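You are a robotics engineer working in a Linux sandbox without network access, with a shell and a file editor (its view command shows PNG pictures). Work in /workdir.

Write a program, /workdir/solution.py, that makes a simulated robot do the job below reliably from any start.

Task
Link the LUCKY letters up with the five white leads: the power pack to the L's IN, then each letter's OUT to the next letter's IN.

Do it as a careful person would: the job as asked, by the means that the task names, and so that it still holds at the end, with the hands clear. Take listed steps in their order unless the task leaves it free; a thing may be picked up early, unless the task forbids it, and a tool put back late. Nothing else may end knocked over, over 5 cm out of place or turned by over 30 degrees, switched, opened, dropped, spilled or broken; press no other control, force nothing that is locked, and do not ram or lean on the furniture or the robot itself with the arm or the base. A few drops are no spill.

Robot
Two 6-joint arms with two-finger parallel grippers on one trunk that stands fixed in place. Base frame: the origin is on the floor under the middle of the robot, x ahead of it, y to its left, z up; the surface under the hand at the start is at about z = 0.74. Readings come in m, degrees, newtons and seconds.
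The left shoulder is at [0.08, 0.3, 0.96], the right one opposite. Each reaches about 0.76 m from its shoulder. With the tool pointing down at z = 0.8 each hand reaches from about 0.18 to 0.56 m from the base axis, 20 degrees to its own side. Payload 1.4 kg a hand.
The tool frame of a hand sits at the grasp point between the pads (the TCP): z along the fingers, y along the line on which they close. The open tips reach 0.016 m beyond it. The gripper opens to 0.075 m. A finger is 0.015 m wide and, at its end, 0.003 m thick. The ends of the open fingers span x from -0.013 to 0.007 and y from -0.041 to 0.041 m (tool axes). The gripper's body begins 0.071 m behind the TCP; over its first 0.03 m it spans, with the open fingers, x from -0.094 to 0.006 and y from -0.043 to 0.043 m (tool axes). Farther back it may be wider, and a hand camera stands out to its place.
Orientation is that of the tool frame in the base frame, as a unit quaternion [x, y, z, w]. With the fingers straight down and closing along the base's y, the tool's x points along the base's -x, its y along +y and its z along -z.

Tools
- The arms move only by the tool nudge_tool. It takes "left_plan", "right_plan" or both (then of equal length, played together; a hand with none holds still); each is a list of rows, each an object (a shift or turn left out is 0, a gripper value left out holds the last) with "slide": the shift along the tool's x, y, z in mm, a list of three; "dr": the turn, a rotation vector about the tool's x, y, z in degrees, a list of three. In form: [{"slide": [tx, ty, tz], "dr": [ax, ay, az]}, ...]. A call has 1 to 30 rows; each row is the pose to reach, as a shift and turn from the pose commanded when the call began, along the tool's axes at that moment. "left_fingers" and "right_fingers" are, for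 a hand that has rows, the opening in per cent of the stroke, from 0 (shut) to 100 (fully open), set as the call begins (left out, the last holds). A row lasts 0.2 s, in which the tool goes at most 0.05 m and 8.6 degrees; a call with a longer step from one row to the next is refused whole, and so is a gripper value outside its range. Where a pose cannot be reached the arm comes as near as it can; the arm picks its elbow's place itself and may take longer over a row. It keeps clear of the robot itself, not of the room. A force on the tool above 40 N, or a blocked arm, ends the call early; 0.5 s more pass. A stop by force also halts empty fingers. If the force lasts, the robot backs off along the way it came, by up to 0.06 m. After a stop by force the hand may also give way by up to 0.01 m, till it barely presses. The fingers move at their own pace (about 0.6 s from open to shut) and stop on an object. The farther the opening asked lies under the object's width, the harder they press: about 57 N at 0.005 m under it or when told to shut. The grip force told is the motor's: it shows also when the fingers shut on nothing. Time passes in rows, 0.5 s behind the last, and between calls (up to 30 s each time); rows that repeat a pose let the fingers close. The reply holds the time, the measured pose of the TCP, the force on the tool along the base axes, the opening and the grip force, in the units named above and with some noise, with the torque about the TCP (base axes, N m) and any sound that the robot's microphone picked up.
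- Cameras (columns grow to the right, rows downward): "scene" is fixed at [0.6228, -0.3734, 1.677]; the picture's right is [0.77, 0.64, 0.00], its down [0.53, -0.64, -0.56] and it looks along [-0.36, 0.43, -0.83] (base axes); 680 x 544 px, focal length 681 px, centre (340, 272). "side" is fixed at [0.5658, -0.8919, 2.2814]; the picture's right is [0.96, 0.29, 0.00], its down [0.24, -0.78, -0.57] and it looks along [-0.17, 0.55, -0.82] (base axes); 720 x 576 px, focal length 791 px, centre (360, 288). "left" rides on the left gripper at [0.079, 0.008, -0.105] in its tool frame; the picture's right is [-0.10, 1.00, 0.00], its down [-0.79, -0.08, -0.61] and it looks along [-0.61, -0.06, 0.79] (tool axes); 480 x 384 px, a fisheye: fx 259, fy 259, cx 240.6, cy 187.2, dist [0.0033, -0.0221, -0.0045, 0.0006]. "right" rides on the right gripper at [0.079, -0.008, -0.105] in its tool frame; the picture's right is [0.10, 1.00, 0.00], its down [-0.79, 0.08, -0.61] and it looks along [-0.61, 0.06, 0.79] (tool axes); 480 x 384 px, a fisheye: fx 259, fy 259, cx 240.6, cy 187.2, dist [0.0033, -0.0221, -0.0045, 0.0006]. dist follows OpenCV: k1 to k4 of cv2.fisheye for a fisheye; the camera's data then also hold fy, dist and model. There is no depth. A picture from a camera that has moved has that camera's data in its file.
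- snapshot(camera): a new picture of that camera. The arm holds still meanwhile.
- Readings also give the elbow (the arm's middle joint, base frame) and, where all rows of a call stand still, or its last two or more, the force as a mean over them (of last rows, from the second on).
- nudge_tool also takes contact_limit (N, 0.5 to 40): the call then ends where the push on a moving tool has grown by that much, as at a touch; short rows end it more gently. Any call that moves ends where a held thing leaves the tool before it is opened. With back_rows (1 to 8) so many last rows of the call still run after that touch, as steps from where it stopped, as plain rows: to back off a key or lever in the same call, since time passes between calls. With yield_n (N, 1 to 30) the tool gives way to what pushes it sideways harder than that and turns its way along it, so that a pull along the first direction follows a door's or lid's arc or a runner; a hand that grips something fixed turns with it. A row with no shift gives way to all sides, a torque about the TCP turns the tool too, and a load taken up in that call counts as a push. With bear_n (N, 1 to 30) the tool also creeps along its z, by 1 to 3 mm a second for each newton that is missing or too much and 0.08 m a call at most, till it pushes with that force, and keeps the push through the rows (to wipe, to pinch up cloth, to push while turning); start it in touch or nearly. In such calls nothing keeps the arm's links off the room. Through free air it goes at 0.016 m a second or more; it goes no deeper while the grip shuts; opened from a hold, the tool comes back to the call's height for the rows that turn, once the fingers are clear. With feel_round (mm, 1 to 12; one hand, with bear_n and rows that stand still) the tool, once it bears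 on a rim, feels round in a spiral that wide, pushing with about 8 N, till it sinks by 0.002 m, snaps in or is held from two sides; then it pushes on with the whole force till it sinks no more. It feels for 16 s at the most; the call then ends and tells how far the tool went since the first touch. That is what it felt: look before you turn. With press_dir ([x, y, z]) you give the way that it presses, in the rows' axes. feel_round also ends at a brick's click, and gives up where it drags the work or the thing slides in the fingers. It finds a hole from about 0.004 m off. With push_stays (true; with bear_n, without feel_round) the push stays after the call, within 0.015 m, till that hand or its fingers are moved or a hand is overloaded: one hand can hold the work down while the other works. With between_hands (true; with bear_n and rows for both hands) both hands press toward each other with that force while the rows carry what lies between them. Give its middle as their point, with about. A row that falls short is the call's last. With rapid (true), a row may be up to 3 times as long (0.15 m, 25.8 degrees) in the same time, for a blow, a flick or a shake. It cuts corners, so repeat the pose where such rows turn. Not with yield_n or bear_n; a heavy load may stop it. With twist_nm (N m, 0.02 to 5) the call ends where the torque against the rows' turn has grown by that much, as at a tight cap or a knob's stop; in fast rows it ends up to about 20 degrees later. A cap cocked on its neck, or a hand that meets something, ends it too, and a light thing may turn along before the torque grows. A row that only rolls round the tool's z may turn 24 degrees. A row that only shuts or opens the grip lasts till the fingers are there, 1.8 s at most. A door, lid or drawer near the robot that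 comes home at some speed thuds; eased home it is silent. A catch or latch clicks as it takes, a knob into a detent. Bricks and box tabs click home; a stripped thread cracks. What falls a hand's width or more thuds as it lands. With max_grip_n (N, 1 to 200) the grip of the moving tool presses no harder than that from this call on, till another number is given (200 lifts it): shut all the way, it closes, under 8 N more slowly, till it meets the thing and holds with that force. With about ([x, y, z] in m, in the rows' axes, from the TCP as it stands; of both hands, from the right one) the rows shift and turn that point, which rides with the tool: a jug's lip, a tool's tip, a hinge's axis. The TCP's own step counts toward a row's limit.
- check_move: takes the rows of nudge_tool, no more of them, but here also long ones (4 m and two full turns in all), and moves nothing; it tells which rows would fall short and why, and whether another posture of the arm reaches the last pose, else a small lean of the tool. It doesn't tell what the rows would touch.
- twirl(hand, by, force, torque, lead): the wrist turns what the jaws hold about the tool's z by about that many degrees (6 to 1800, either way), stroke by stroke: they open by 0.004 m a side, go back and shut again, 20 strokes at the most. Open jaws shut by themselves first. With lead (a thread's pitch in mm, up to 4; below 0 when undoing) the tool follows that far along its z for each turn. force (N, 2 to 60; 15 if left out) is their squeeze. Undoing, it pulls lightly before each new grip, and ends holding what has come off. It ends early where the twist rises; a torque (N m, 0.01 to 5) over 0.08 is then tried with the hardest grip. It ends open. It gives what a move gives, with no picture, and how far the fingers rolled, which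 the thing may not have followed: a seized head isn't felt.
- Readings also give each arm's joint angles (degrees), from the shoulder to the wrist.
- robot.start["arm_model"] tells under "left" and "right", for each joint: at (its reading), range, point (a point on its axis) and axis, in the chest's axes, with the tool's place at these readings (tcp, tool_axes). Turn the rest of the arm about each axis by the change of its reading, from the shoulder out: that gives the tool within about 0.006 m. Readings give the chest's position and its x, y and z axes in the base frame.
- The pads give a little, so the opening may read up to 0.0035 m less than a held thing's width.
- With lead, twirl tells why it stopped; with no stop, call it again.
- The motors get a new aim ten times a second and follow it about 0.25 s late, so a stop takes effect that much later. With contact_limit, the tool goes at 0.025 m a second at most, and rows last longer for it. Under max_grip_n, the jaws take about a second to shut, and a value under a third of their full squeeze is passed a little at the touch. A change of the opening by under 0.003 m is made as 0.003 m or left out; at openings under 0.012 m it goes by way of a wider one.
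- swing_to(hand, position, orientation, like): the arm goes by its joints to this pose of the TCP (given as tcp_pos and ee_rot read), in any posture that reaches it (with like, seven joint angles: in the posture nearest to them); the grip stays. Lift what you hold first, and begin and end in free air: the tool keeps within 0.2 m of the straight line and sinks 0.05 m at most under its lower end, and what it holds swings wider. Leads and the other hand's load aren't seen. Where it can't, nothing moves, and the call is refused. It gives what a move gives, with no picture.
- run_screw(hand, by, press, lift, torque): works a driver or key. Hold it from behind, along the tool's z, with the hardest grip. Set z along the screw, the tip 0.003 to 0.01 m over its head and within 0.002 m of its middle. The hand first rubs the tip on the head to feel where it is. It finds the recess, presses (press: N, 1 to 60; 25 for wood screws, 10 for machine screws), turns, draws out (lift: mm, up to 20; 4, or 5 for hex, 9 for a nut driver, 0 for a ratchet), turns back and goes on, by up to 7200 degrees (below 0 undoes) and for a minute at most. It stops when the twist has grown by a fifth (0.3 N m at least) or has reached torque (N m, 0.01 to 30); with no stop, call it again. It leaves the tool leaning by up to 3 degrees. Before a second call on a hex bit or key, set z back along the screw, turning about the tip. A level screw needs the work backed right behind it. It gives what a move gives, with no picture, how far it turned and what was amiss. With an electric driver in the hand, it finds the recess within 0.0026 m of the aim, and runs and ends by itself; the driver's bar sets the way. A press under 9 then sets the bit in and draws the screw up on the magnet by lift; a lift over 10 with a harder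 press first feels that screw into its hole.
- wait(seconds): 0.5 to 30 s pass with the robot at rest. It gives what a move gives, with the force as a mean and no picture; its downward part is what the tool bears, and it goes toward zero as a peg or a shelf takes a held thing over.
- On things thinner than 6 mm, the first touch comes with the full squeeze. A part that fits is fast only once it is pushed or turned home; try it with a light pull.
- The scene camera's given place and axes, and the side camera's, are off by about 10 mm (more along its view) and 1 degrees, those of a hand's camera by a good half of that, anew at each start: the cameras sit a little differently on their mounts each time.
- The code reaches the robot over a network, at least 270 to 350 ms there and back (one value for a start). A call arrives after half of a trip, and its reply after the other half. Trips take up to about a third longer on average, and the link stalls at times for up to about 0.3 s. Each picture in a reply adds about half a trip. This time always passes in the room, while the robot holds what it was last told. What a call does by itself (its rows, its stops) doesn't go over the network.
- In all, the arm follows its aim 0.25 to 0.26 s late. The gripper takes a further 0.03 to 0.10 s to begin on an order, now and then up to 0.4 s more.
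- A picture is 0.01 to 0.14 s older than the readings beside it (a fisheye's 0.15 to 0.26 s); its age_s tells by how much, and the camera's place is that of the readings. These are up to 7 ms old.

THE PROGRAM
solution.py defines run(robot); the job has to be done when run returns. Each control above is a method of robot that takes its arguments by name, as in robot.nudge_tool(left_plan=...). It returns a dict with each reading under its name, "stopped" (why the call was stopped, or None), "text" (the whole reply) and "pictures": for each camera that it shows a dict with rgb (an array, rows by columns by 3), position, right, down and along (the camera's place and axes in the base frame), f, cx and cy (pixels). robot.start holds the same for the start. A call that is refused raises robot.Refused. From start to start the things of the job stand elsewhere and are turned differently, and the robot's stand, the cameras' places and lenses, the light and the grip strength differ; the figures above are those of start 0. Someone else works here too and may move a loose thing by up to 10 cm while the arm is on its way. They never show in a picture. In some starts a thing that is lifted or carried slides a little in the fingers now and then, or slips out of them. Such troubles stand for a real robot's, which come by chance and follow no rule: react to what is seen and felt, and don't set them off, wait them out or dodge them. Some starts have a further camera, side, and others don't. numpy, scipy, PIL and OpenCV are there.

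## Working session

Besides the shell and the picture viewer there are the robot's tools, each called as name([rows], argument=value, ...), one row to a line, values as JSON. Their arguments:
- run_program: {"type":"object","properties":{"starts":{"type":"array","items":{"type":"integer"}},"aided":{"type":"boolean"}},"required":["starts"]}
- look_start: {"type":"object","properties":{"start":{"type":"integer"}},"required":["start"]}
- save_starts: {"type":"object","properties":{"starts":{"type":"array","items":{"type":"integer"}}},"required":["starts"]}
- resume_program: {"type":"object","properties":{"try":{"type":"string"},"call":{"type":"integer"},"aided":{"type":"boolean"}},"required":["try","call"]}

Start 0 reads:
time: 0.0
left_tcp_pos: [0.3971, 0.3014, 0.8831]
left_ee_rot: [0.006, 1.0, 0.005, 0.0]
left_ft_force: [-0.1, -0.3, -0.3]
left_wrist_torque: [0.01, -0.01, 0.0]
left_finger_gap: 0.075
left_gripper_force: 0.0
left_joint angles: [0.1, 26.8, 0.0, 93.5, 59.6, 90.6, -0.6]
left_elbow: [0.1992, 0.3, 1.196]
right_tcp_pos: [0.396, -0.3015, 0.8826]
right_ee_rot: [-0.002, 1.0, 0.004, -0.002]
right_ft_force: [-0.3, 0.4, -0.6]
right_wrist_torque: [0.01, 0.0, 0.01]
right_finger_gap: 0.075
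right_gripper_force: 0.0
right_joint angles: [-0.4, 26.8, 0.0, 93.7, 59.7, 89.6, -0.6]
right_elbow: [0.199, -0.3011, 1.196]
chest position: [-0.0001, -0.0, 0.96]
chest axes: [[1.0, 0.0, 0.0], [0.0, 1.0, 0.0], [0.0, 0.0, 1.0]]
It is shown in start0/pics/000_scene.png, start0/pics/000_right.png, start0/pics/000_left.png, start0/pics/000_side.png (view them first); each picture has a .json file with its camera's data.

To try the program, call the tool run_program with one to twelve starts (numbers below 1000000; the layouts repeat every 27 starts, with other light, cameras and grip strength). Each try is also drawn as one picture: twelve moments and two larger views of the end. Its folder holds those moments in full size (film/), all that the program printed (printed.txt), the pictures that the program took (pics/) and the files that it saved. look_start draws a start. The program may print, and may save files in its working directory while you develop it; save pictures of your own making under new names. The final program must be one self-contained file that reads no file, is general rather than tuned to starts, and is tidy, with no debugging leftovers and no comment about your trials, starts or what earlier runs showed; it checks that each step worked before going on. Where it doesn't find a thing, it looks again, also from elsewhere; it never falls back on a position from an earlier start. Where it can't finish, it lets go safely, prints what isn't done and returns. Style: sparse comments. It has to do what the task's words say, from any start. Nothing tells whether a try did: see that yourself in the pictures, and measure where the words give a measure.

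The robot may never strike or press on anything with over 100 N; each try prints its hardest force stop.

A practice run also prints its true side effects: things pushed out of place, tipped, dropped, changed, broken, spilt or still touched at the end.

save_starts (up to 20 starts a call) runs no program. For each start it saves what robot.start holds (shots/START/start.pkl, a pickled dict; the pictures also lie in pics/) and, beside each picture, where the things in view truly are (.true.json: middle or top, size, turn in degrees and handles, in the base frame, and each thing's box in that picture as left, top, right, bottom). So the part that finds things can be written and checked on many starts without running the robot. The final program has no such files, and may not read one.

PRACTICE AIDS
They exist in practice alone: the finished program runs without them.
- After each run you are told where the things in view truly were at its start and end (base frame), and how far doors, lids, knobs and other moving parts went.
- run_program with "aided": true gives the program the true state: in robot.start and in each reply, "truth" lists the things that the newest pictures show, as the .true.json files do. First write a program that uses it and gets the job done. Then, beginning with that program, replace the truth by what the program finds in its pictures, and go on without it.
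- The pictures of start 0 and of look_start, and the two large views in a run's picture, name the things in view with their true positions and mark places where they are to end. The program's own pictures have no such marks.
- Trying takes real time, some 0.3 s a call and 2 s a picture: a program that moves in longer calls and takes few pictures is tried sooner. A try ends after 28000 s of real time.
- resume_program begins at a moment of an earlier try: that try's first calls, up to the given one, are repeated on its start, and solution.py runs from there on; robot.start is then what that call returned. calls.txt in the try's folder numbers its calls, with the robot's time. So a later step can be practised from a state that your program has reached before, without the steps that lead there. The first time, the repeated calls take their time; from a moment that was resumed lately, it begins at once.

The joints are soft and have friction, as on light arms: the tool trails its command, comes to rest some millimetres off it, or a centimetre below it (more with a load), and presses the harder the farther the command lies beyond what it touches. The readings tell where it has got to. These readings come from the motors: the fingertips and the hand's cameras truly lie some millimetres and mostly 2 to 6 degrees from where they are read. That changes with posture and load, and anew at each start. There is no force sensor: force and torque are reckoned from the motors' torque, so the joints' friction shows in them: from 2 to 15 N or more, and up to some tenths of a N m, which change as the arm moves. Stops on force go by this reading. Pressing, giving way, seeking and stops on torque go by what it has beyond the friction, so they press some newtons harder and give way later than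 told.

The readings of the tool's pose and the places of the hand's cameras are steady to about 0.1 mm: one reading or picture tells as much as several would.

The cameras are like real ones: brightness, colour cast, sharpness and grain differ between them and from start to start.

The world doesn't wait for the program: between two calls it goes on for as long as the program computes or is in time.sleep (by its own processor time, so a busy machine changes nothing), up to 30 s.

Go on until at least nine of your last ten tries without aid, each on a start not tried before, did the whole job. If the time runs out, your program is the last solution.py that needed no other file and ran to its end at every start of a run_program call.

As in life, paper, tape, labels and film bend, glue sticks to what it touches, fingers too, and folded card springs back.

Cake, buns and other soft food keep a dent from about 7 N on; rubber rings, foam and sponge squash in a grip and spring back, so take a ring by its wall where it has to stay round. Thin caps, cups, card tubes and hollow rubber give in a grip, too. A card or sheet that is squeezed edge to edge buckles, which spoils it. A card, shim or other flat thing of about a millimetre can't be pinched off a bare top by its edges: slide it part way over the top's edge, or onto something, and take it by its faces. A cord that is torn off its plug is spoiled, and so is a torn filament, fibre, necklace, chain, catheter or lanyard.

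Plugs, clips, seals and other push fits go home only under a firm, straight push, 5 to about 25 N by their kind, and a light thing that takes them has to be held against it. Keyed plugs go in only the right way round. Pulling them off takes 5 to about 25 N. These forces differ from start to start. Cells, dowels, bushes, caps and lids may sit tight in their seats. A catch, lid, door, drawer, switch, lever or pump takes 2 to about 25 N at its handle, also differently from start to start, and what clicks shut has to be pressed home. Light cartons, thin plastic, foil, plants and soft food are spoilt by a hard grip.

```bash
cd /workdir; ls -laR . | head -60; for f in start0/pics/*.json; do echo $f; cat $f; echo; done; nproc; free -g; python3 -c "import cv2, numpy, scipy; print(cv2.__version__, numpy.__version__, scipy.__version__)"; python3 --version
```

```text
.:
total 16
drwxr-xr-x  4 agent agent 4096 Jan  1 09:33 .
drwxr-xr-x 22 root  root  4096 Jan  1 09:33 ..
drwxr-xr-x  2 agent agent 4096 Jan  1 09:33 pics
drwxr-xr-x  3 agent agent 4096 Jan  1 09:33 start0

./pics:
total 8
drwxr-xr-x 2 agent agent 4096 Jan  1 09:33 .
drwxr-xr-x 4 agent agent 4096 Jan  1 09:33 ..

./start0:
total 12
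drwxr-xr-x 3 agent agent 4096 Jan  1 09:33 .
drwxr-xr-x 4 agent agent 4096 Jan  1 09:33 ..
drwxr-xr-x 2 agent agent 4096 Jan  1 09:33 pics

./start0/pics:
total 1752
drwxr-xr-x 2 agent agent   4096 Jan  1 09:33 .
drwxr-xr-x 3 agent agent   4096 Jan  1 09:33 ..
-rw-r--r-- 1 agent agent    275 Jan  1  1970 000_left.json
-rw-r--r-- 1 agent agent 271723 Jan  1  1970 000_left.png
-rw-r--r-- 1 agent agent    275 Jan  1  1970 000_right.json
-rw-r--r-- 1 agent agent 231481 Jan  1  1970 000_right.png
-rw-r--r-- 1 agent agent    196 Jan  1  1970 000_scene.json
-rw-r--r-- 1 agent agent 596337 Jan  1  1970 000_scene.png
-rw-r--r-- 1 agent agent    198 Jan  1  1970 000_side.json
-rw-r--r-- 1 agent agent 660571 Jan  1  1970 000_side.png
start0/pics/000_left.json
{"position": [0.3181, 0.3099, 0.9882], "right": [0.1101, 0.9938, 0.0106], "down": [0.786, -0.0937, 0.6111], "along": [0.6084, -0.0589, -0.7915], "f": 259.0, "cx": 240.6, "cy": 187.2, "fy": 259.0, "dist": [0.0033, -0.0221, -0.0045, 0.0006], "model": "fisheye", "age_s": 0.159}
start0/pics/000_right.json
{"position": [0.3173, -0.3107, 0.9892], "right": [-0.1001, 0.9949, 0.0086], "down": [0.789, 0.0741, 0.6099], "along": [0.6062, 0.0679, -0.7924], "f": 259.0, "cx": 240.6, "cy": 187.2, "fy": 259.0, "dist": [0.0033, -0.0221, -0.0045, 0.0006], "model": "fisheye", "age_s": 0.223}
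start0/pics/000_scene.json
{"position": [0.6228, -0.3734, 1.677], "right": [0.7704, 0.6376, 0.0], "down": [0.5296, -0.6399, -0.5569], "along": [-0.3551, 0.429, -0.8306], "f": 680.8, "cx": 340.0, "cy": 272.0, "age_s": 0.041}
start0/pics/000_side.json
{"position": [0.5658, -0.8919, 2.2814], "right": [0.9556, 0.2947, 0.0], "down": [0.2417, -0.7835, -0.5725], "along": [-0.1687, 0.5471, -0.8199], "f": 791.3, "cx": 360.0, "cy": 288.0, "age_s": 0.015}
2
               total        used        free      shared  buff/cache   available
Mem:               3           0           3           0           0           3
Swap:              0           0           0
4.12.0 2.3.5 1.16.1
Python 3.13.15
```

View /workdir/start0/pics/000_scene.png

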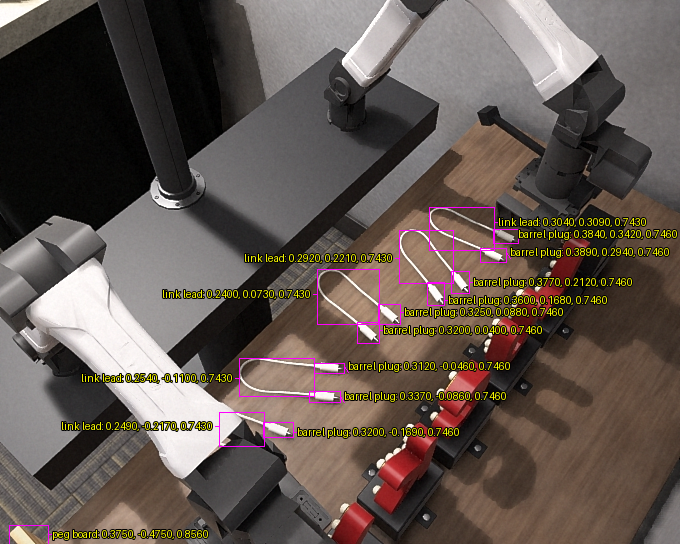

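View /workdir/start0/pics/000_right.png

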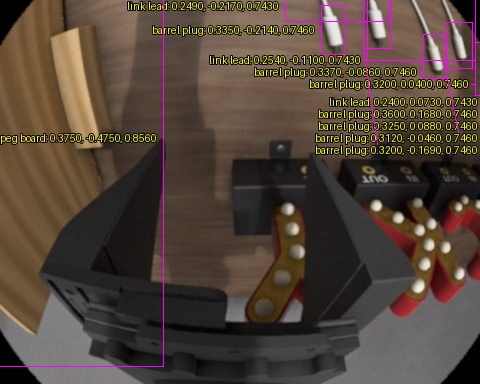

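View /workdir/start0/pics/000_left.png

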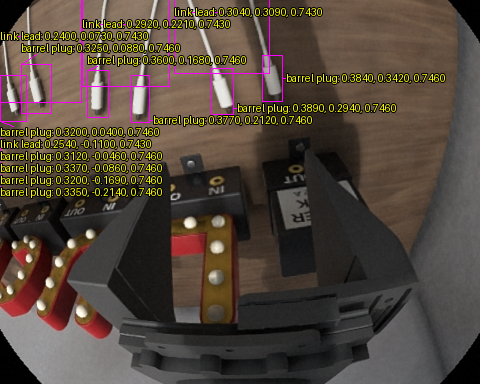

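View /workdir/start0/pics/000_side.png

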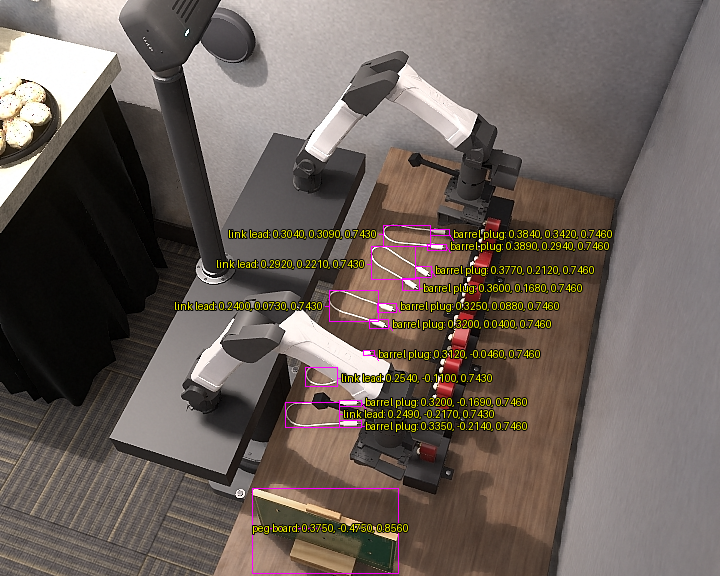

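save_starts(starts=[0,1,2,3,4,5,6,7,8,9,10,11,12,13])

```text
shots/0: start.pkl, pics/000_scene.true.json, pics/000_right.true.json, pics/000_left.true.json, pics/000_side.true.json
shots/1: start.pkl, pics/000_scene.true.json, pics/000_right.true.json, pics/000_left.true.json, pics/000_side.true.json
shots/2: start.pkl, pics/000_scene.true.json, pics/000_right.true.json, pics/000_left.true.json, pics/000_side.true.json
shots/3: start.pkl, pics/000_scene.true.json, pics/000_right.true.json, pics/000_left.true.json, pics/000_side.true.json
shots/4: start.pkl, pics/000_scene.true.json, pics/000_right.true.json, pics/000_left.true.json, pics/000_side.true.json
shots/5: start.pkl, pics/000_scene.true.json, pics/000_right.true.json, pics/000_left.true.json, pics/000_side.true.json
shots/6: start.pkl, pics/000_scene.true.json, pics/000_right.true.json, pics/000_left.true.json, pics/000_side.true.json
shots/7: start.pkl, pics/000_scene.true.json, pics/000_right.true.json, pics/000_left.true.json, pics/000_side.true.json
shots/8: start.pkl, pics/000_scene.true.json, pics/000_right.true.json, pics/000_left.true.json, pics/000_side.true.json
shots/9: start.pkl, pics/000_scene.true.json, pics/000_right.true.json, pics/000_left.true.json, pics/000_side.true.json
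shots/10: start.pkl, pics/000_scene.true.json, pics/000_right.true.json, pics/000_left.true.json, pics/000_side.true.json
shots/11: start.pkl, pics/000_scene.true.json, pics/000_right.true.json, pics/000_left.true.json, pics/000_side.true.json
shots/12: start.pkl, pics/000_scene.true.json, pics/000_right.true.json, pics/000_left.true.json, pics/000_side.true.json
shots/13: start.pkl, pics/000_scene.true.json, pics/000_right.true.json, pics/000_left.true.json, pics/000_side.true.json
```

```bash
cd /workdir; ls -R shots | head -40; pip list 2>/dev/null
```

```text
shots:
0
1
10
11
12
13
2
3
4
5
6
7
8
9

shots/0:
pics
start.pkl

shots/0/pics:
000_left.json
000_left.png
000_left.true.json
000_right.json
000_right.png
000_right.true.json
000_scene.json
000_scene.png
000_scene.true.json
000_side.json
000_side.png
000_side.true.json

shots/1:
pics
start.pkl

shots/1/pics:
000_left.json
```

save_starts(starts=[14,15,16,17,18,19,20,21,22,23,24,25,26])

```text
shots/14: start.pkl, pics/000_scene.true.json, pics/000_right.true.json, pics/000_left.true.json, pics/000_side.true.json
shots/15: start.pkl, pics/000_scene.true.json, pics/000_right.true.json, pics/000_left.true.json, pics/000_side.true.json
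shots/16: start.pkl, pics/000_scene.true.json, pics/000_right.true.json, pics/000_left.true.json, pics/000_side.true.json
shots/17: start.pkl, pics/000_scene.true.json, pics/000_right.true.json, pics/000_left.true.json, pics/000_side.true.json
shots/18: start.pkl, pics/000_scene.true.json, pics/000_right.true.json, pics/000_left.true.json, pics/000_side.true.json
shots/19: start.pkl, pics/000_scene.true.json, pics/000_right.true.json, pics/000_left.true.json, pics/000_side.true.json
shots/20: start.pkl, pics/000_scene.true.json, pics/000_right.true.json, pics/000_left.true.json, pics/000_side.true.json
shots/21: start.pkl, pics/000_scene.true.json, pics/000_right.true.json, pics/000_left.true.json, pics/000_side.true.json
shots/22: start.pkl, pics/000_scene.true.json, pics/000_right.true.json, pics/000_left.true.json, pics/000_side.true.json
shots/23: start.pkl, pics/000_scene.true.json, pics/000_right.true.json, pics/000_left.true.json, pics/000_side.true.json
shots/24: start.pkl, pics/000_scene.true.json, pics/000_right.true.json, pics/000_left.true.json, pics/000_side.true.json
shots/25: start.pkl, pics/000_scene.true.json, pics/000_right.true.json, pics/000_left.true.json, pics/000_side.true.json
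shots/26: start.pkl, pics/000_scene.true.json, pics/000_right.true.json, pics/000_left.true.json, pics/000_side.true.json
```

```bash
cd /workdir; mkdir -p v; cat > mont.py <<'E'
import sys,cv2,numpy as np
def mont(files,out,cols,scale=1.0,labels=None):
    ims=[cv2.imread(f) if isinstance(f,str) else f for f in files]
    ims=[cv2.resize(i,None,fx=scale,fy=scale,interpolation=cv2.INTER_AREA if scale<1 else cv2.INTER_CUBIC) for i in ims]
    h=max(i.shape[0] for i in ims); w=max(i.shape[1] for i in ims)
    rows=(len(ims)+cols-1)//cols
    M=np.zeros((rows*h,cols*w,3),np.uint8)
    for k,i in enumerate(ims):
        if i.ndim==2: i=cv2.cvtColor(i,cv2.COLOR_GRAY2BGR)
        r,c=divmod(k,cols); M[r*h:r*h+i.shape[0],c*w:c*w+i.shape[1]]=i
        t=labels[k] if labels else (files[k][-22:] if isinstance(files[k],str) else str(k))
        cv2.putText(M,str(t),(c*w+3,r*h+14),0,0.45,(0,255,255),1)
    cv2.imwrite(out,M)
if __name__=='__main__':
    mont(sys.argv[4:],sys.argv[1],int(sys.argv[2]),float(sys.argv[3]))
E
python3 mont.py v/a.png 3 0.9 $(for i in 0 1 2 3 4 5 6 7 8; do echo shots/$i/pics/000_scene.png; done)
python3 mont.py v/b.png 4 1 $(for i in 0 1 2 3 4 5; do echo shots/$i/pics/000_right.png shots/$i/pics/000_left.png; done)
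```

```text
(no output)
```

View /workdir/v/a.png

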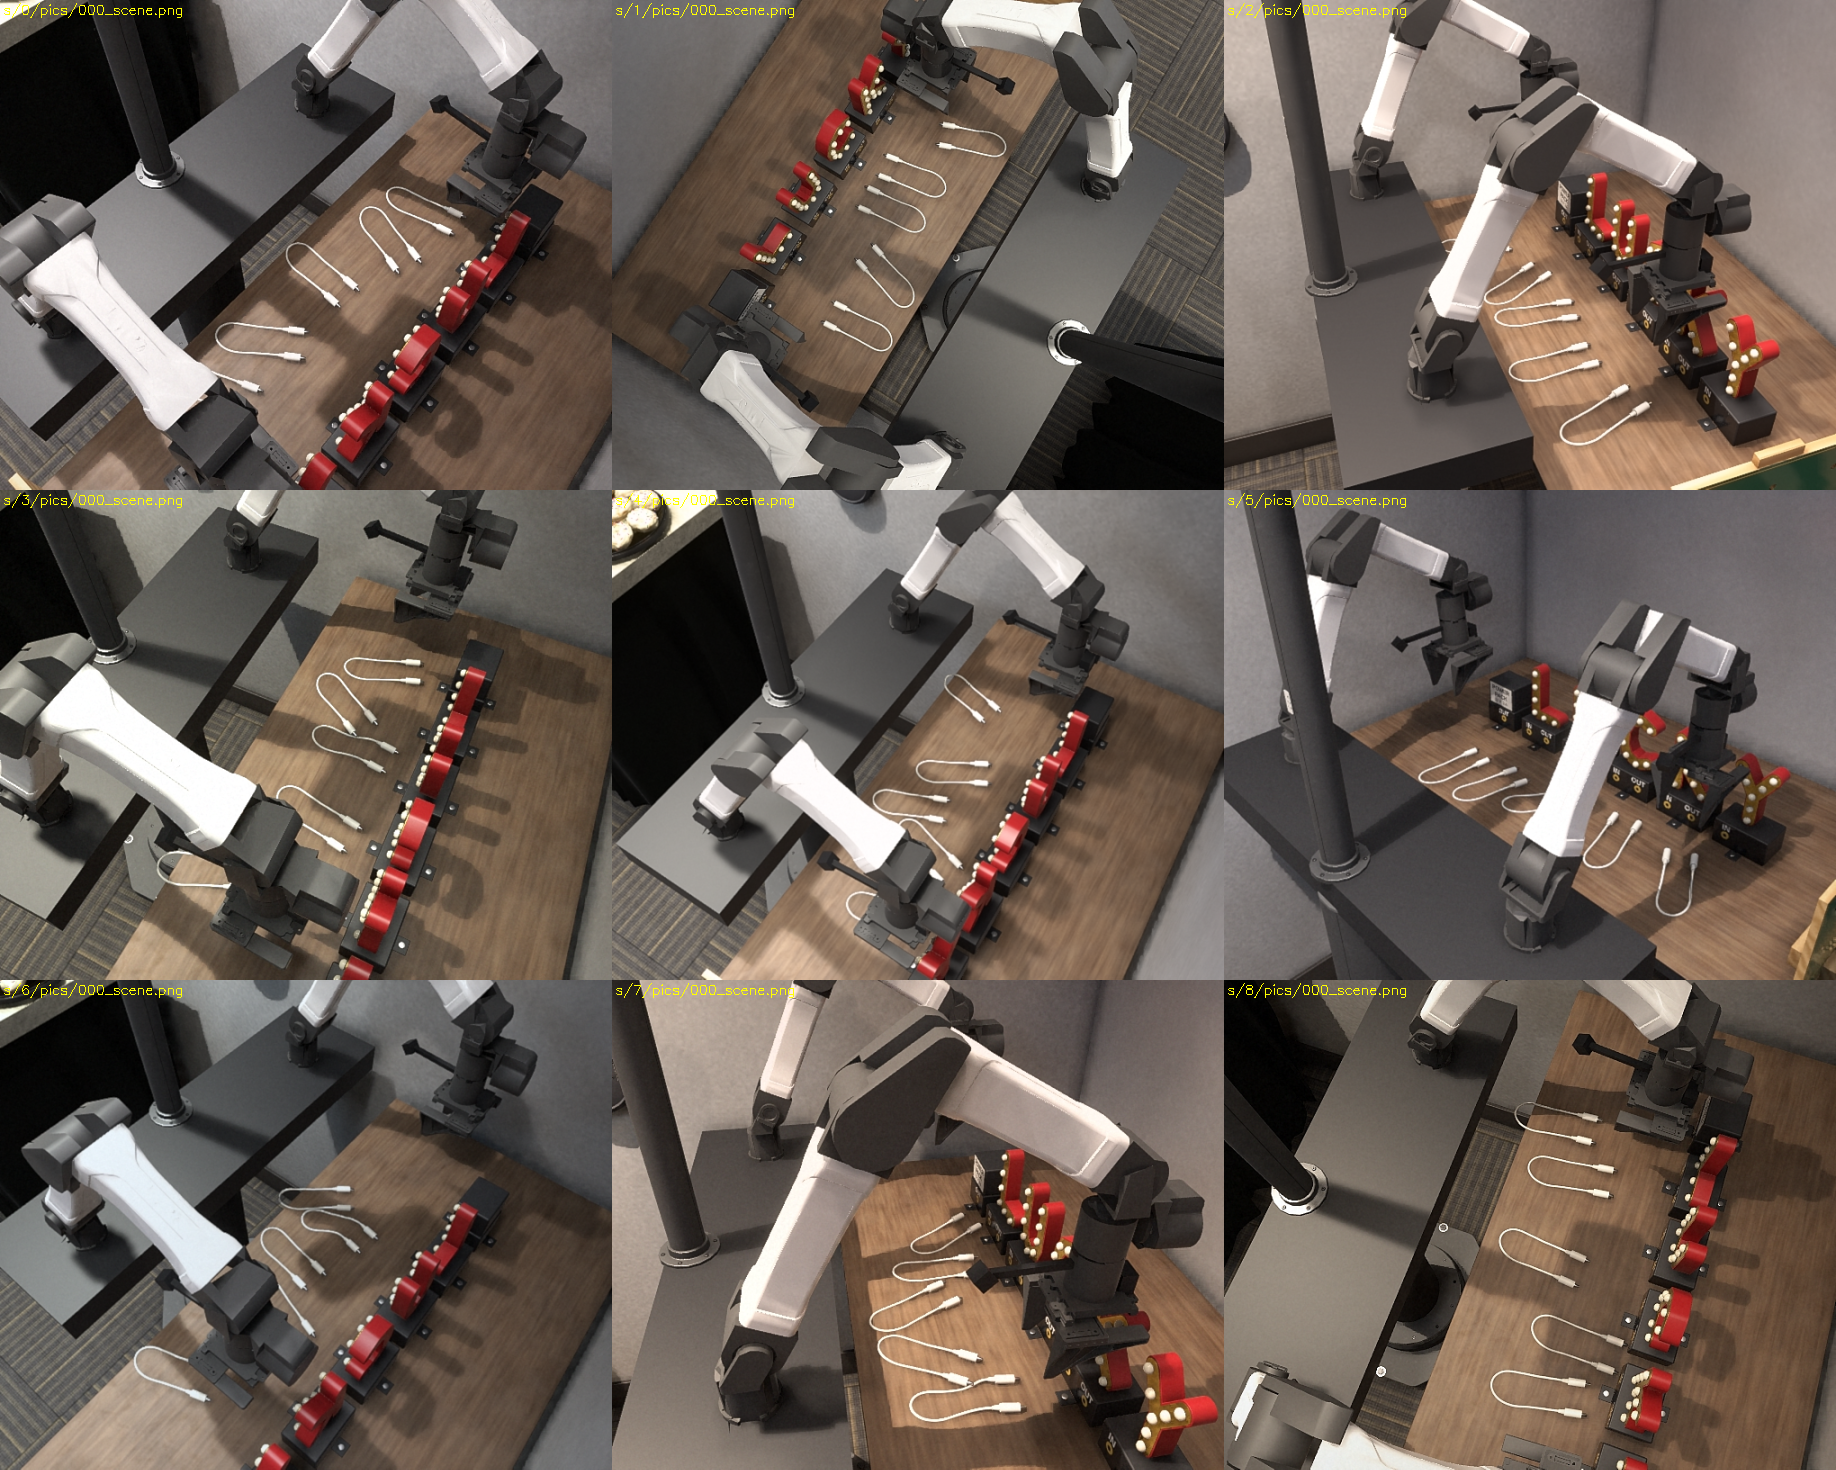

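View /workdir/v/b.png

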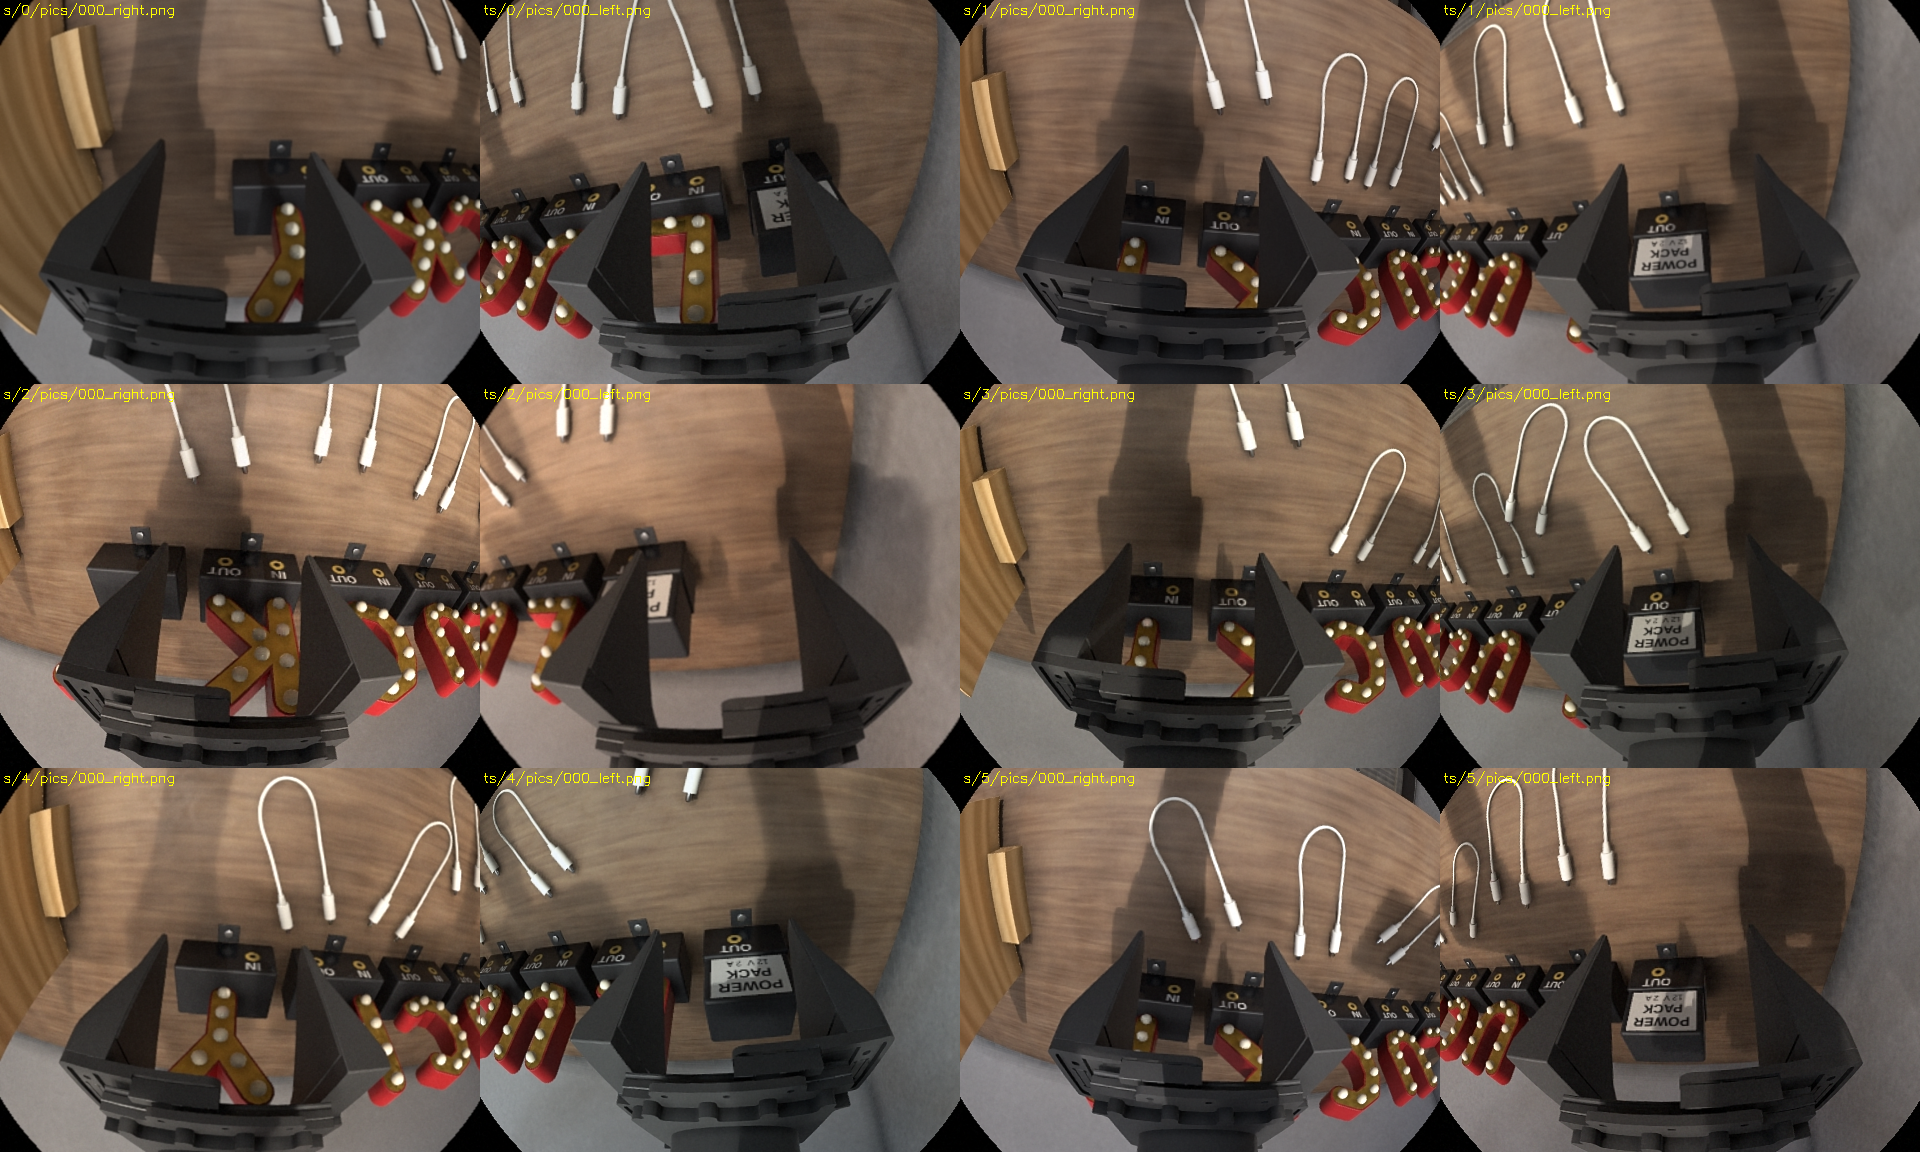

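```bash
cd /workdir; cat > tab.py <<'E'
import json,glob,pickle
for s in range(27):
    seen={}
    for f in sorted(glob.glob(f'shots/{s}/pics/*.true.json')):
        for t in json.load(open(f))['things']:
            seen[(t['name'],tuple(t['centre']))]=t
    d=pickle.load(open(f'shots/{s}/start.pkl','rb'))
    pl=sorted([t for t in seen.values() if t['name']=='barrel plug'],key=lambda t:-t['centre'][1])
    print(s,list(d['pictures']), 'L',d['left_tcp_pos'],'chest',d['chest position'],'f',d['pictures']['left']['f'],d['pictures']['right']['f'])
    print('   ',' '.join(f"({t['centre'][0]:.3f},{t['centre'][1]:.3f},{t['yaw']+90:.0f})" for t in pl), 'z',pl[0]['centre'][2])
    print('   ',[(t['name'],t['centre']) for t in seen.values() if t['name'] not in('barrel plug','link lead')])
E
python3 tab.py
python3 - <<'E'
import cv2,numpy as np
from mont import mont
a=cv2.imread('shots/4/pics/000_right.png')[0:260,160:480]
b=cv2.imread('shots/5/pics/000_scene.png')[150:410,280:600]
c=cv2.imread('shots/2/pics/000_scene.png')[240:500,300:620]
d=cv2.imread('shots/2/pics/000_right.png')[0:260,160:480]
mont([a,b,c,d],'v/a.png',2,3)
E
```

```text
0 ['scene', 'right', 'left', 'side'] L [0.3971, 0.3014, 0.8831] chest [-0.0001, -0.0, 0.96] f 259.0 259.0
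    (0.384,0.342,7) (0.389,0.294,7) (0.377,0.212,-22) (0.360,0.168,-22) (0.325,0.088,-6) (0.320,0.040,-6) (0.312,-0.046,32) (0.337,-0.086,32) (0.320,-0.169,18) (0.335,-0.214,18) z 0.746
    [('peg board', [0.375, -0.475, 0.856])]
1 ['scene', 'right', 'left', 'side'] L [0.3973, 0.2995, 0.8835] chest [0.0, 0.0, 0.96] f 259.0 259.0
    (0.377,0.232,5) (0.381,0.184,5) (0.389,0.086,-16) (0.376,0.039,-16) (0.449,-0.023,7) (0.455,-0.070,7) (0.449,-0.108,11) (0.458,-0.155,11) (0.372,-0.241,21) (0.389,-0.286,21) z 0.746
    [('peg board', [0.425, -0.575, 0.856])]
2 ['scene', 'right', 'left', 'side'] L [0.3968, 0.2995, 0.8881] chest [-0.0, -0.0001, 0.9597] f 259.0 259.0
    (0.329,0.212,-16) (0.316,0.166,-16) (0.343,0.084,28) (0.365,0.041,28) (0.368,-0.051,-10) (0.360,-0.098,-10) (0.345,-0.179,-1) (0.345,-0.227,-1) (0.364,-0.300,17) (0.378,-0.346,17) z 0.746
    [('peg board', [0.375, -0.625, 0.856])]
3 ['scene', 'right', 'left', 'side'] L [0.3975, 0.3038, 0.8834] chest [-0.0, 0.0001, 0.9599] f 259.0 259.0
    (0.438,0.295,19) (0.454,0.249,19) (0.411,0.134,-33) (0.385,0.094,-33) (0.466,0.084,-8) (0.459,0.036,-8) (0.463,-0.081,-10) (0.454,-0.128,-10) (0.329,-0.215,20) (0.345,-0.260,20) z 0.746
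    [('peg board', [0.425, -0.575, 0.856])]
4 ['scene', 'right', 'left', 'side'] L [0.3962, 0.2971, 0.8829] chest [-0.0002, 0.0001, 0.9599] f 259.0 259.0
    (0.310,0.280,-19) (0.294,0.235,-19) (0.360,0.128,28) (0.382,0.086,28) (0.331,0.008,21) (0.347,-0.037,21) (0.427,-0.095,-17) (0.412,-0.141,-17) (0.416,-0.203,20) (0.433,-0.248,20) z 0.746
    [('peg board', [0.375, -0.525, 0.856])]
5 ['scene', 'right', 'left', 'side'] L [0.3967, 0.299, 0.8865] chest [0.0, 0.0001, 0.96] f 259.0 259.0
    (0.395,0.223,-8) (0.388,0.176,-8) (0.407,0.111,-17) (0.393,0.065,-17) (0.443,-0.024,-38) (0.413,-0.062,-38) (0.439,-0.142,14) (0.450,-0.188,14) (0.426,-0.275,28) (0.448,-0.317,28) z 0.746
    [('peg board', [0.425, -0.575, 0.856])]
6 ['scene', 'right', 'left', 'side'] L [0.3966, 0.3009, 0.8829] chest [0.0001, 0.0001, 0.9599] f 259.0 259.0
    (0.303,0.133,37) (0.332,0.095,37) (0.410,0.080,-11) (0.401,0.033,-11) (0.378,-0.048,-10) (0.370,-0.096,-10) (0.440,-0.156,-17) (0.426,-0.202,-17) (0.358,-0.320,18) (0.373,-0.365,18) z 0.746
    [('peg board', [0.425, -0.625, 0.856])]
7 ['scene', 'right', 'left', 'side'] L [0.3972, 0.3036, 0.8831] chest [-0.0001, 0.0001, 0.9601] f 259.0 259.0
    (0.425,0.172,31) (0.449,0.131,31) (0.407,0.043,-4) (0.404,-0.005,-4) (0.334,-0.025,22) (0.352,-0.069,22) (0.349,-0.186,-32) (0.324,-0.226,-32) (0.388,-0.238,-10) (0.380,-0.285,-10) z 0.746
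    [('peg board', [0.375, -0.625, 0.856])]
8 ['scene', 'right', 'left', 'side'] L [0.3976, 0.2973, 0.8835] chest [0.0, 0.0, 0.9601] f 259.0 259.0
    (0.340,0.328,4) (0.343,0.280,4) (0.397,0.240,7) (0.403,0.193,7) (0.400,0.071,-5) (0.395,0.023,-5) (0.501,-0.045,-2) (0.499,-0.093,-2) (0.462,-0.129,11) (0.471,-0.177,11) z 0.746
    [('peg board', [0.425, -0.475, 0.856])]
9 ['scene', 'right', 'left', 'side'] L [0.3975, 0.3003, 0.8835] chest [-0.0001, -0.0, 0.9601] f 259.0 259.0
    (0.474,0.214,22) (0.492,0.170,22) (0.396,0.085,-5) (0.391,0.037,-5) (0.364,-0.043,-3) (0.478,-0.043,-31) (0.453,-0.084,-31) (0.362,-0.091,-3) (0.418,-0.283,34) (0.444,-0.323,34) z 0.746
    [('peg board', [0.425, -0.575, 0.856])]
10 ['scene', 'right', 'left', 'side'] L [0.3972, 0.3007, 0.8829] chest [0.0002, -0.0001, 0.9599] f 259.0 259.0
    (0.412,0.265,7) (0.418,0.219,5) (0.442,0.155,-33) (0.416,0.115,-33) (0.404,-0.013,-4) (0.400,-0.060,-4) (0.461,-0.113,-6) (0.456,-0.161,-6) (0.435,-0.210,25) (0.455,-0.253,25) z 0.746
    [('peg board', [0.425, -0.575, 0.856])]
11 ['scene', 'right', 'left', 'side'] L [0.397, 0.3047, 0.8831] chest [-0.0001, 0.0, 0.96] f 259.0 259.0
    (0.352,0.294,14) (0.364,0.248,14) (0.444,0.178,-16) (0.431,0.132,-16) (0.440,0.047,19) (0.456,0.001,19) (0.412,-0.111,3) (0.415,-0.159,3) (0.429,-0.217,-7) (0.424,-0.264,-7) z 0.746
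    [('peg board', [0.425, -0.525, 0.856])]
12 ['scene', 'right', 'left', 'side'] L [0.3974, 0.2997, 0.8827] chest [0.0001, -0.0001, 0.96] f 259.0 259.0
    (0.354,0.228,27) (0.375,0.185,27) (0.368,0.082,-15) (0.356,0.035,-15) (0.387,-0.013,26) (0.409,-0.056,26) (0.368,-0.158,34) (0.395,-0.197,32) (0.425,-0.287,-30) (0.401,-0.329,-30) z 0.746
    [('peg board', [0.425, -0.575, 0.856])]
13 ['scene', 'right', 'left', 'side'] L [0.3979, 0.3001, 0.8837] chest [-0.0, -0.0001, 0.96] f 259.0 259.0
    (0.317,0.196,1) (0.317,0.148,1) (0.341,0.071,-32) (0.316,0.030,-32) (0.385,-0.049,-19) (0.370,-0.094,-18) (0.400,-0.217,26) (0.420,-0.260,25) (0.395,-0.341,-27) (0.373,-0.383,-28) z 0.746
    [('peg board', [0.375, -0.625, 0.856])]
14 ['scene', 'right', 'left', 'side'] L [0.3963, 0.2998, 0.8833] chest [0.0001, -0.0, 0.96] f 259.0 259.0
    (0.413,0.191,24) (0.432,0.147,24) (0.312,0.048,16) (0.324,0.002,16) (0.389,-0.064,-18) (0.374,-0.110,-18) (0.365,-0.223,-14) (0.353,-0.270,-14) (0.377,-0.367,-7) (0.371,-0.414,-7) z 0.746
    [('peg board', [0.375, -0.625, 0.856])]
15 ['scene', 'right', 'left', 'side'] L [0.397, 0.2982, 0.8826] chest [0.0, 0.0001, 0.9601] f 259.0 259.0
    (0.448,0.288,-12) (0.438,0.241,-12) (0.374,0.096,37) (0.403,0.057,37) (0.480,-0.021,-2) (0.478,-0.069,-2) (0.398,-0.129,-35) (0.371,-0.168,-35) (0.363,-0.215,-16) (0.350,-0.261,-16) z 0.746
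    [('peg board', [0.425, -0.575, 0.856])]
16 ['scene', 'right', 'left', 'side'] L [0.3969, 0.3048, 0.8827] chest [-0.0002, 0.0, 0.9603] f 259.0 259.0
    (0.358,0.242,-8) (0.351,0.194,-8) (0.349,0.117,31) (0.374,0.076,31) (0.421,-0.041,-1) (0.420,-0.089,-1) (0.409,-0.149,-2) (0.407,-0.197,-2) (0.356,-0.239,33) (0.382,-0.280,33) z 0.746
    [('peg board', [0.425, -0.575, 0.856])]
17 ['scene', 'right', 'left', 'side'] L [0.3967, 0.3016, 0.889] chest [-0.0002, -0.0, 0.96] f 259.0 259.0
    (0.336,0.188,20) (0.352,0.143,20) (0.343,0.019,15) (0.356,-0.029,13) (0.467,-0.041,-12) (0.457,-0.088,-12) (0.395,-0.173,0) (0.395,-0.221,0) (0.431,-0.281,-3) (0.428,-0.329,-3) z 0.746
    [('peg board', [0.425, -0.575, 0.856])]
18 ['scene', 'right', 'left', 'side'] L [0.3968, 0.3024, 0.8841] chest [0.0001, -0.0, 0.96] f 259.0 259.0
    (0.397,0.160,-12) (0.387,0.113,-12) (0.369,0.039,-32) (0.344,-0.001,-32) (0.438,-0.100,17) (0.452,-0.146,17) (0.439,-0.207,7) (0.445,-0.255,7) (0.378,-0.316,-33) (0.351,-0.356,-33) z 0.746
    [('peg board', [0.425, -0.625, 0.856])]
19 ['scene', 'right', 'left', 'side'] L [0.3965, 0.2965, 0.8829] chest [0.0002, 0.0, 0.96] f 259.0 259.0
    (0.411,0.327,17) (0.426,0.281,17) (0.383,0.225,27) (0.404,0.182,27) (0.351,0.136,9) (0.358,0.089,9) (0.323,0.011,14) (0.335,-0.036,14) (0.348,-0.149,8) (0.355,-0.196,8) z 0.746
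    [('peg board', [0.375, -0.475, 0.856])]
20 ['scene', 'right', 'left', 'side'] L [0.3918, 0.3002, 0.8882] chest [0.0001, 0.0001, 0.9601] f 259.0 259.0
    (0.454,0.243,-1) (0.453,0.195,-1) (0.471,0.059,33) (0.497,0.019,33) (0.365,-0.076,5) (0.370,-0.123,5) (0.411,-0.182,217) (0.427,-0.242,160) (0.441,-0.309,-25) (0.419,-0.352,-26) z 0.746
    [('peg board', [0.425, -0.625, 0.856])]
21 ['scene', 'right', 'left', 'side'] L [0.3971, 0.2991, 0.8902] chest [0.0, -0.0002, 0.96] f 259.0 259.0
    (0.350,0.254,-31) (0.325,0.213,-31) (0.420,0.162,-7) (0.414,0.114,-7) (0.402,0.042,7) (0.407,-0.005,7) (0.333,-0.123,11) (0.342,-0.170,11) (0.392,-0.243,-9) (0.384,-0.290,-9) z 0.746
    [('peg board', [0.375, -0.525, 0.856])]
22 ['scene', 'right', 'left', 'side'] L [0.3973, 0.3033, 0.8829] chest [-0.0, -0.0, 0.9601] f 259.0 259.0
    (0.350,0.206,-6) (0.345,0.158,-6) (0.450,0.098,-30) (0.426,0.056,-30) (0.366,-0.010,29) (0.390,-0.052,29) (0.411,-0.110,19) (0.427,-0.155,19) (0.396,-0.230,-12) (0.386,-0.277,-12) z 0.746
    [('peg board', [0.375, -0.575, 0.856])]
23 ['scene', 'right', 'left', 'side'] L [0.3967, 0.2997, 0.8855] chest [-0.0001, 0.0, 0.96] f 259.0 259.0
    (0.460,0.265,-13) (0.449,0.219,-13) (0.352,0.157,-10) (0.344,0.109,-10) (0.447,0.097,23) (0.465,0.053,23) (0.375,-0.081,-14) (0.457,-0.102,21) (0.363,-0.128,-14) (0.474,-0.146,21) z 0.746
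    [('peg board', [0.425, -0.525, 0.856])]
24 ['scene', 'right', 'left', 'side'] L [0.3974, 0.2999, 0.8832] chest [-0.0, -0.0, 0.9601] f 259.0 259.0
    (0.442,0.380,-6) (0.437,0.332,-6) (0.448,0.236,-29) (0.424,0.195,-29) (0.457,0.064,23) (0.475,0.020,23) (0.409,-0.018,-13) (0.399,-0.065,-13) (0.371,-0.163,-25) (0.351,-0.206,-25) z 0.746
    [('peg board', [0.425, -0.475, 0.856])]
25 ['scene', 'right', 'left', 'side'] L [0.3973, 0.3012, 0.8834] chest [-0.0, -0.0001, 0.96] f 259.0 259.0
    (0.362,0.247,15) (0.372,0.200,15) (0.437,0.129,-38) (0.408,0.091,-38) (0.364,-0.016,11) (0.374,-0.063,11) (0.450,-0.074,-13) (0.440,-0.121,-13) (0.406,-0.247,-11) (0.397,-0.294,-11) z 0.746
    [('peg board', [0.425, -0.575, 0.856])]
26 ['scene', 'right', 'left', 'side'] L [0.3969, 0.3029, 0.8829] chest [-0.0001, -0.0001, 0.9601] f 259.0 259.0
    (0.346,0.245,205) (0.355,0.204,163) (0.429,0.110,-25) (0.409,0.067,-25) (0.448,-0.035,19) (0.464,-0.080,19) (0.360,-0.095,26) (0.380,-0.138,26) (0.481,-0.279,28) (0.504,-0.322,28) z 0.746
    [('peg board', [0.425, -0.575, 0.856])]
```

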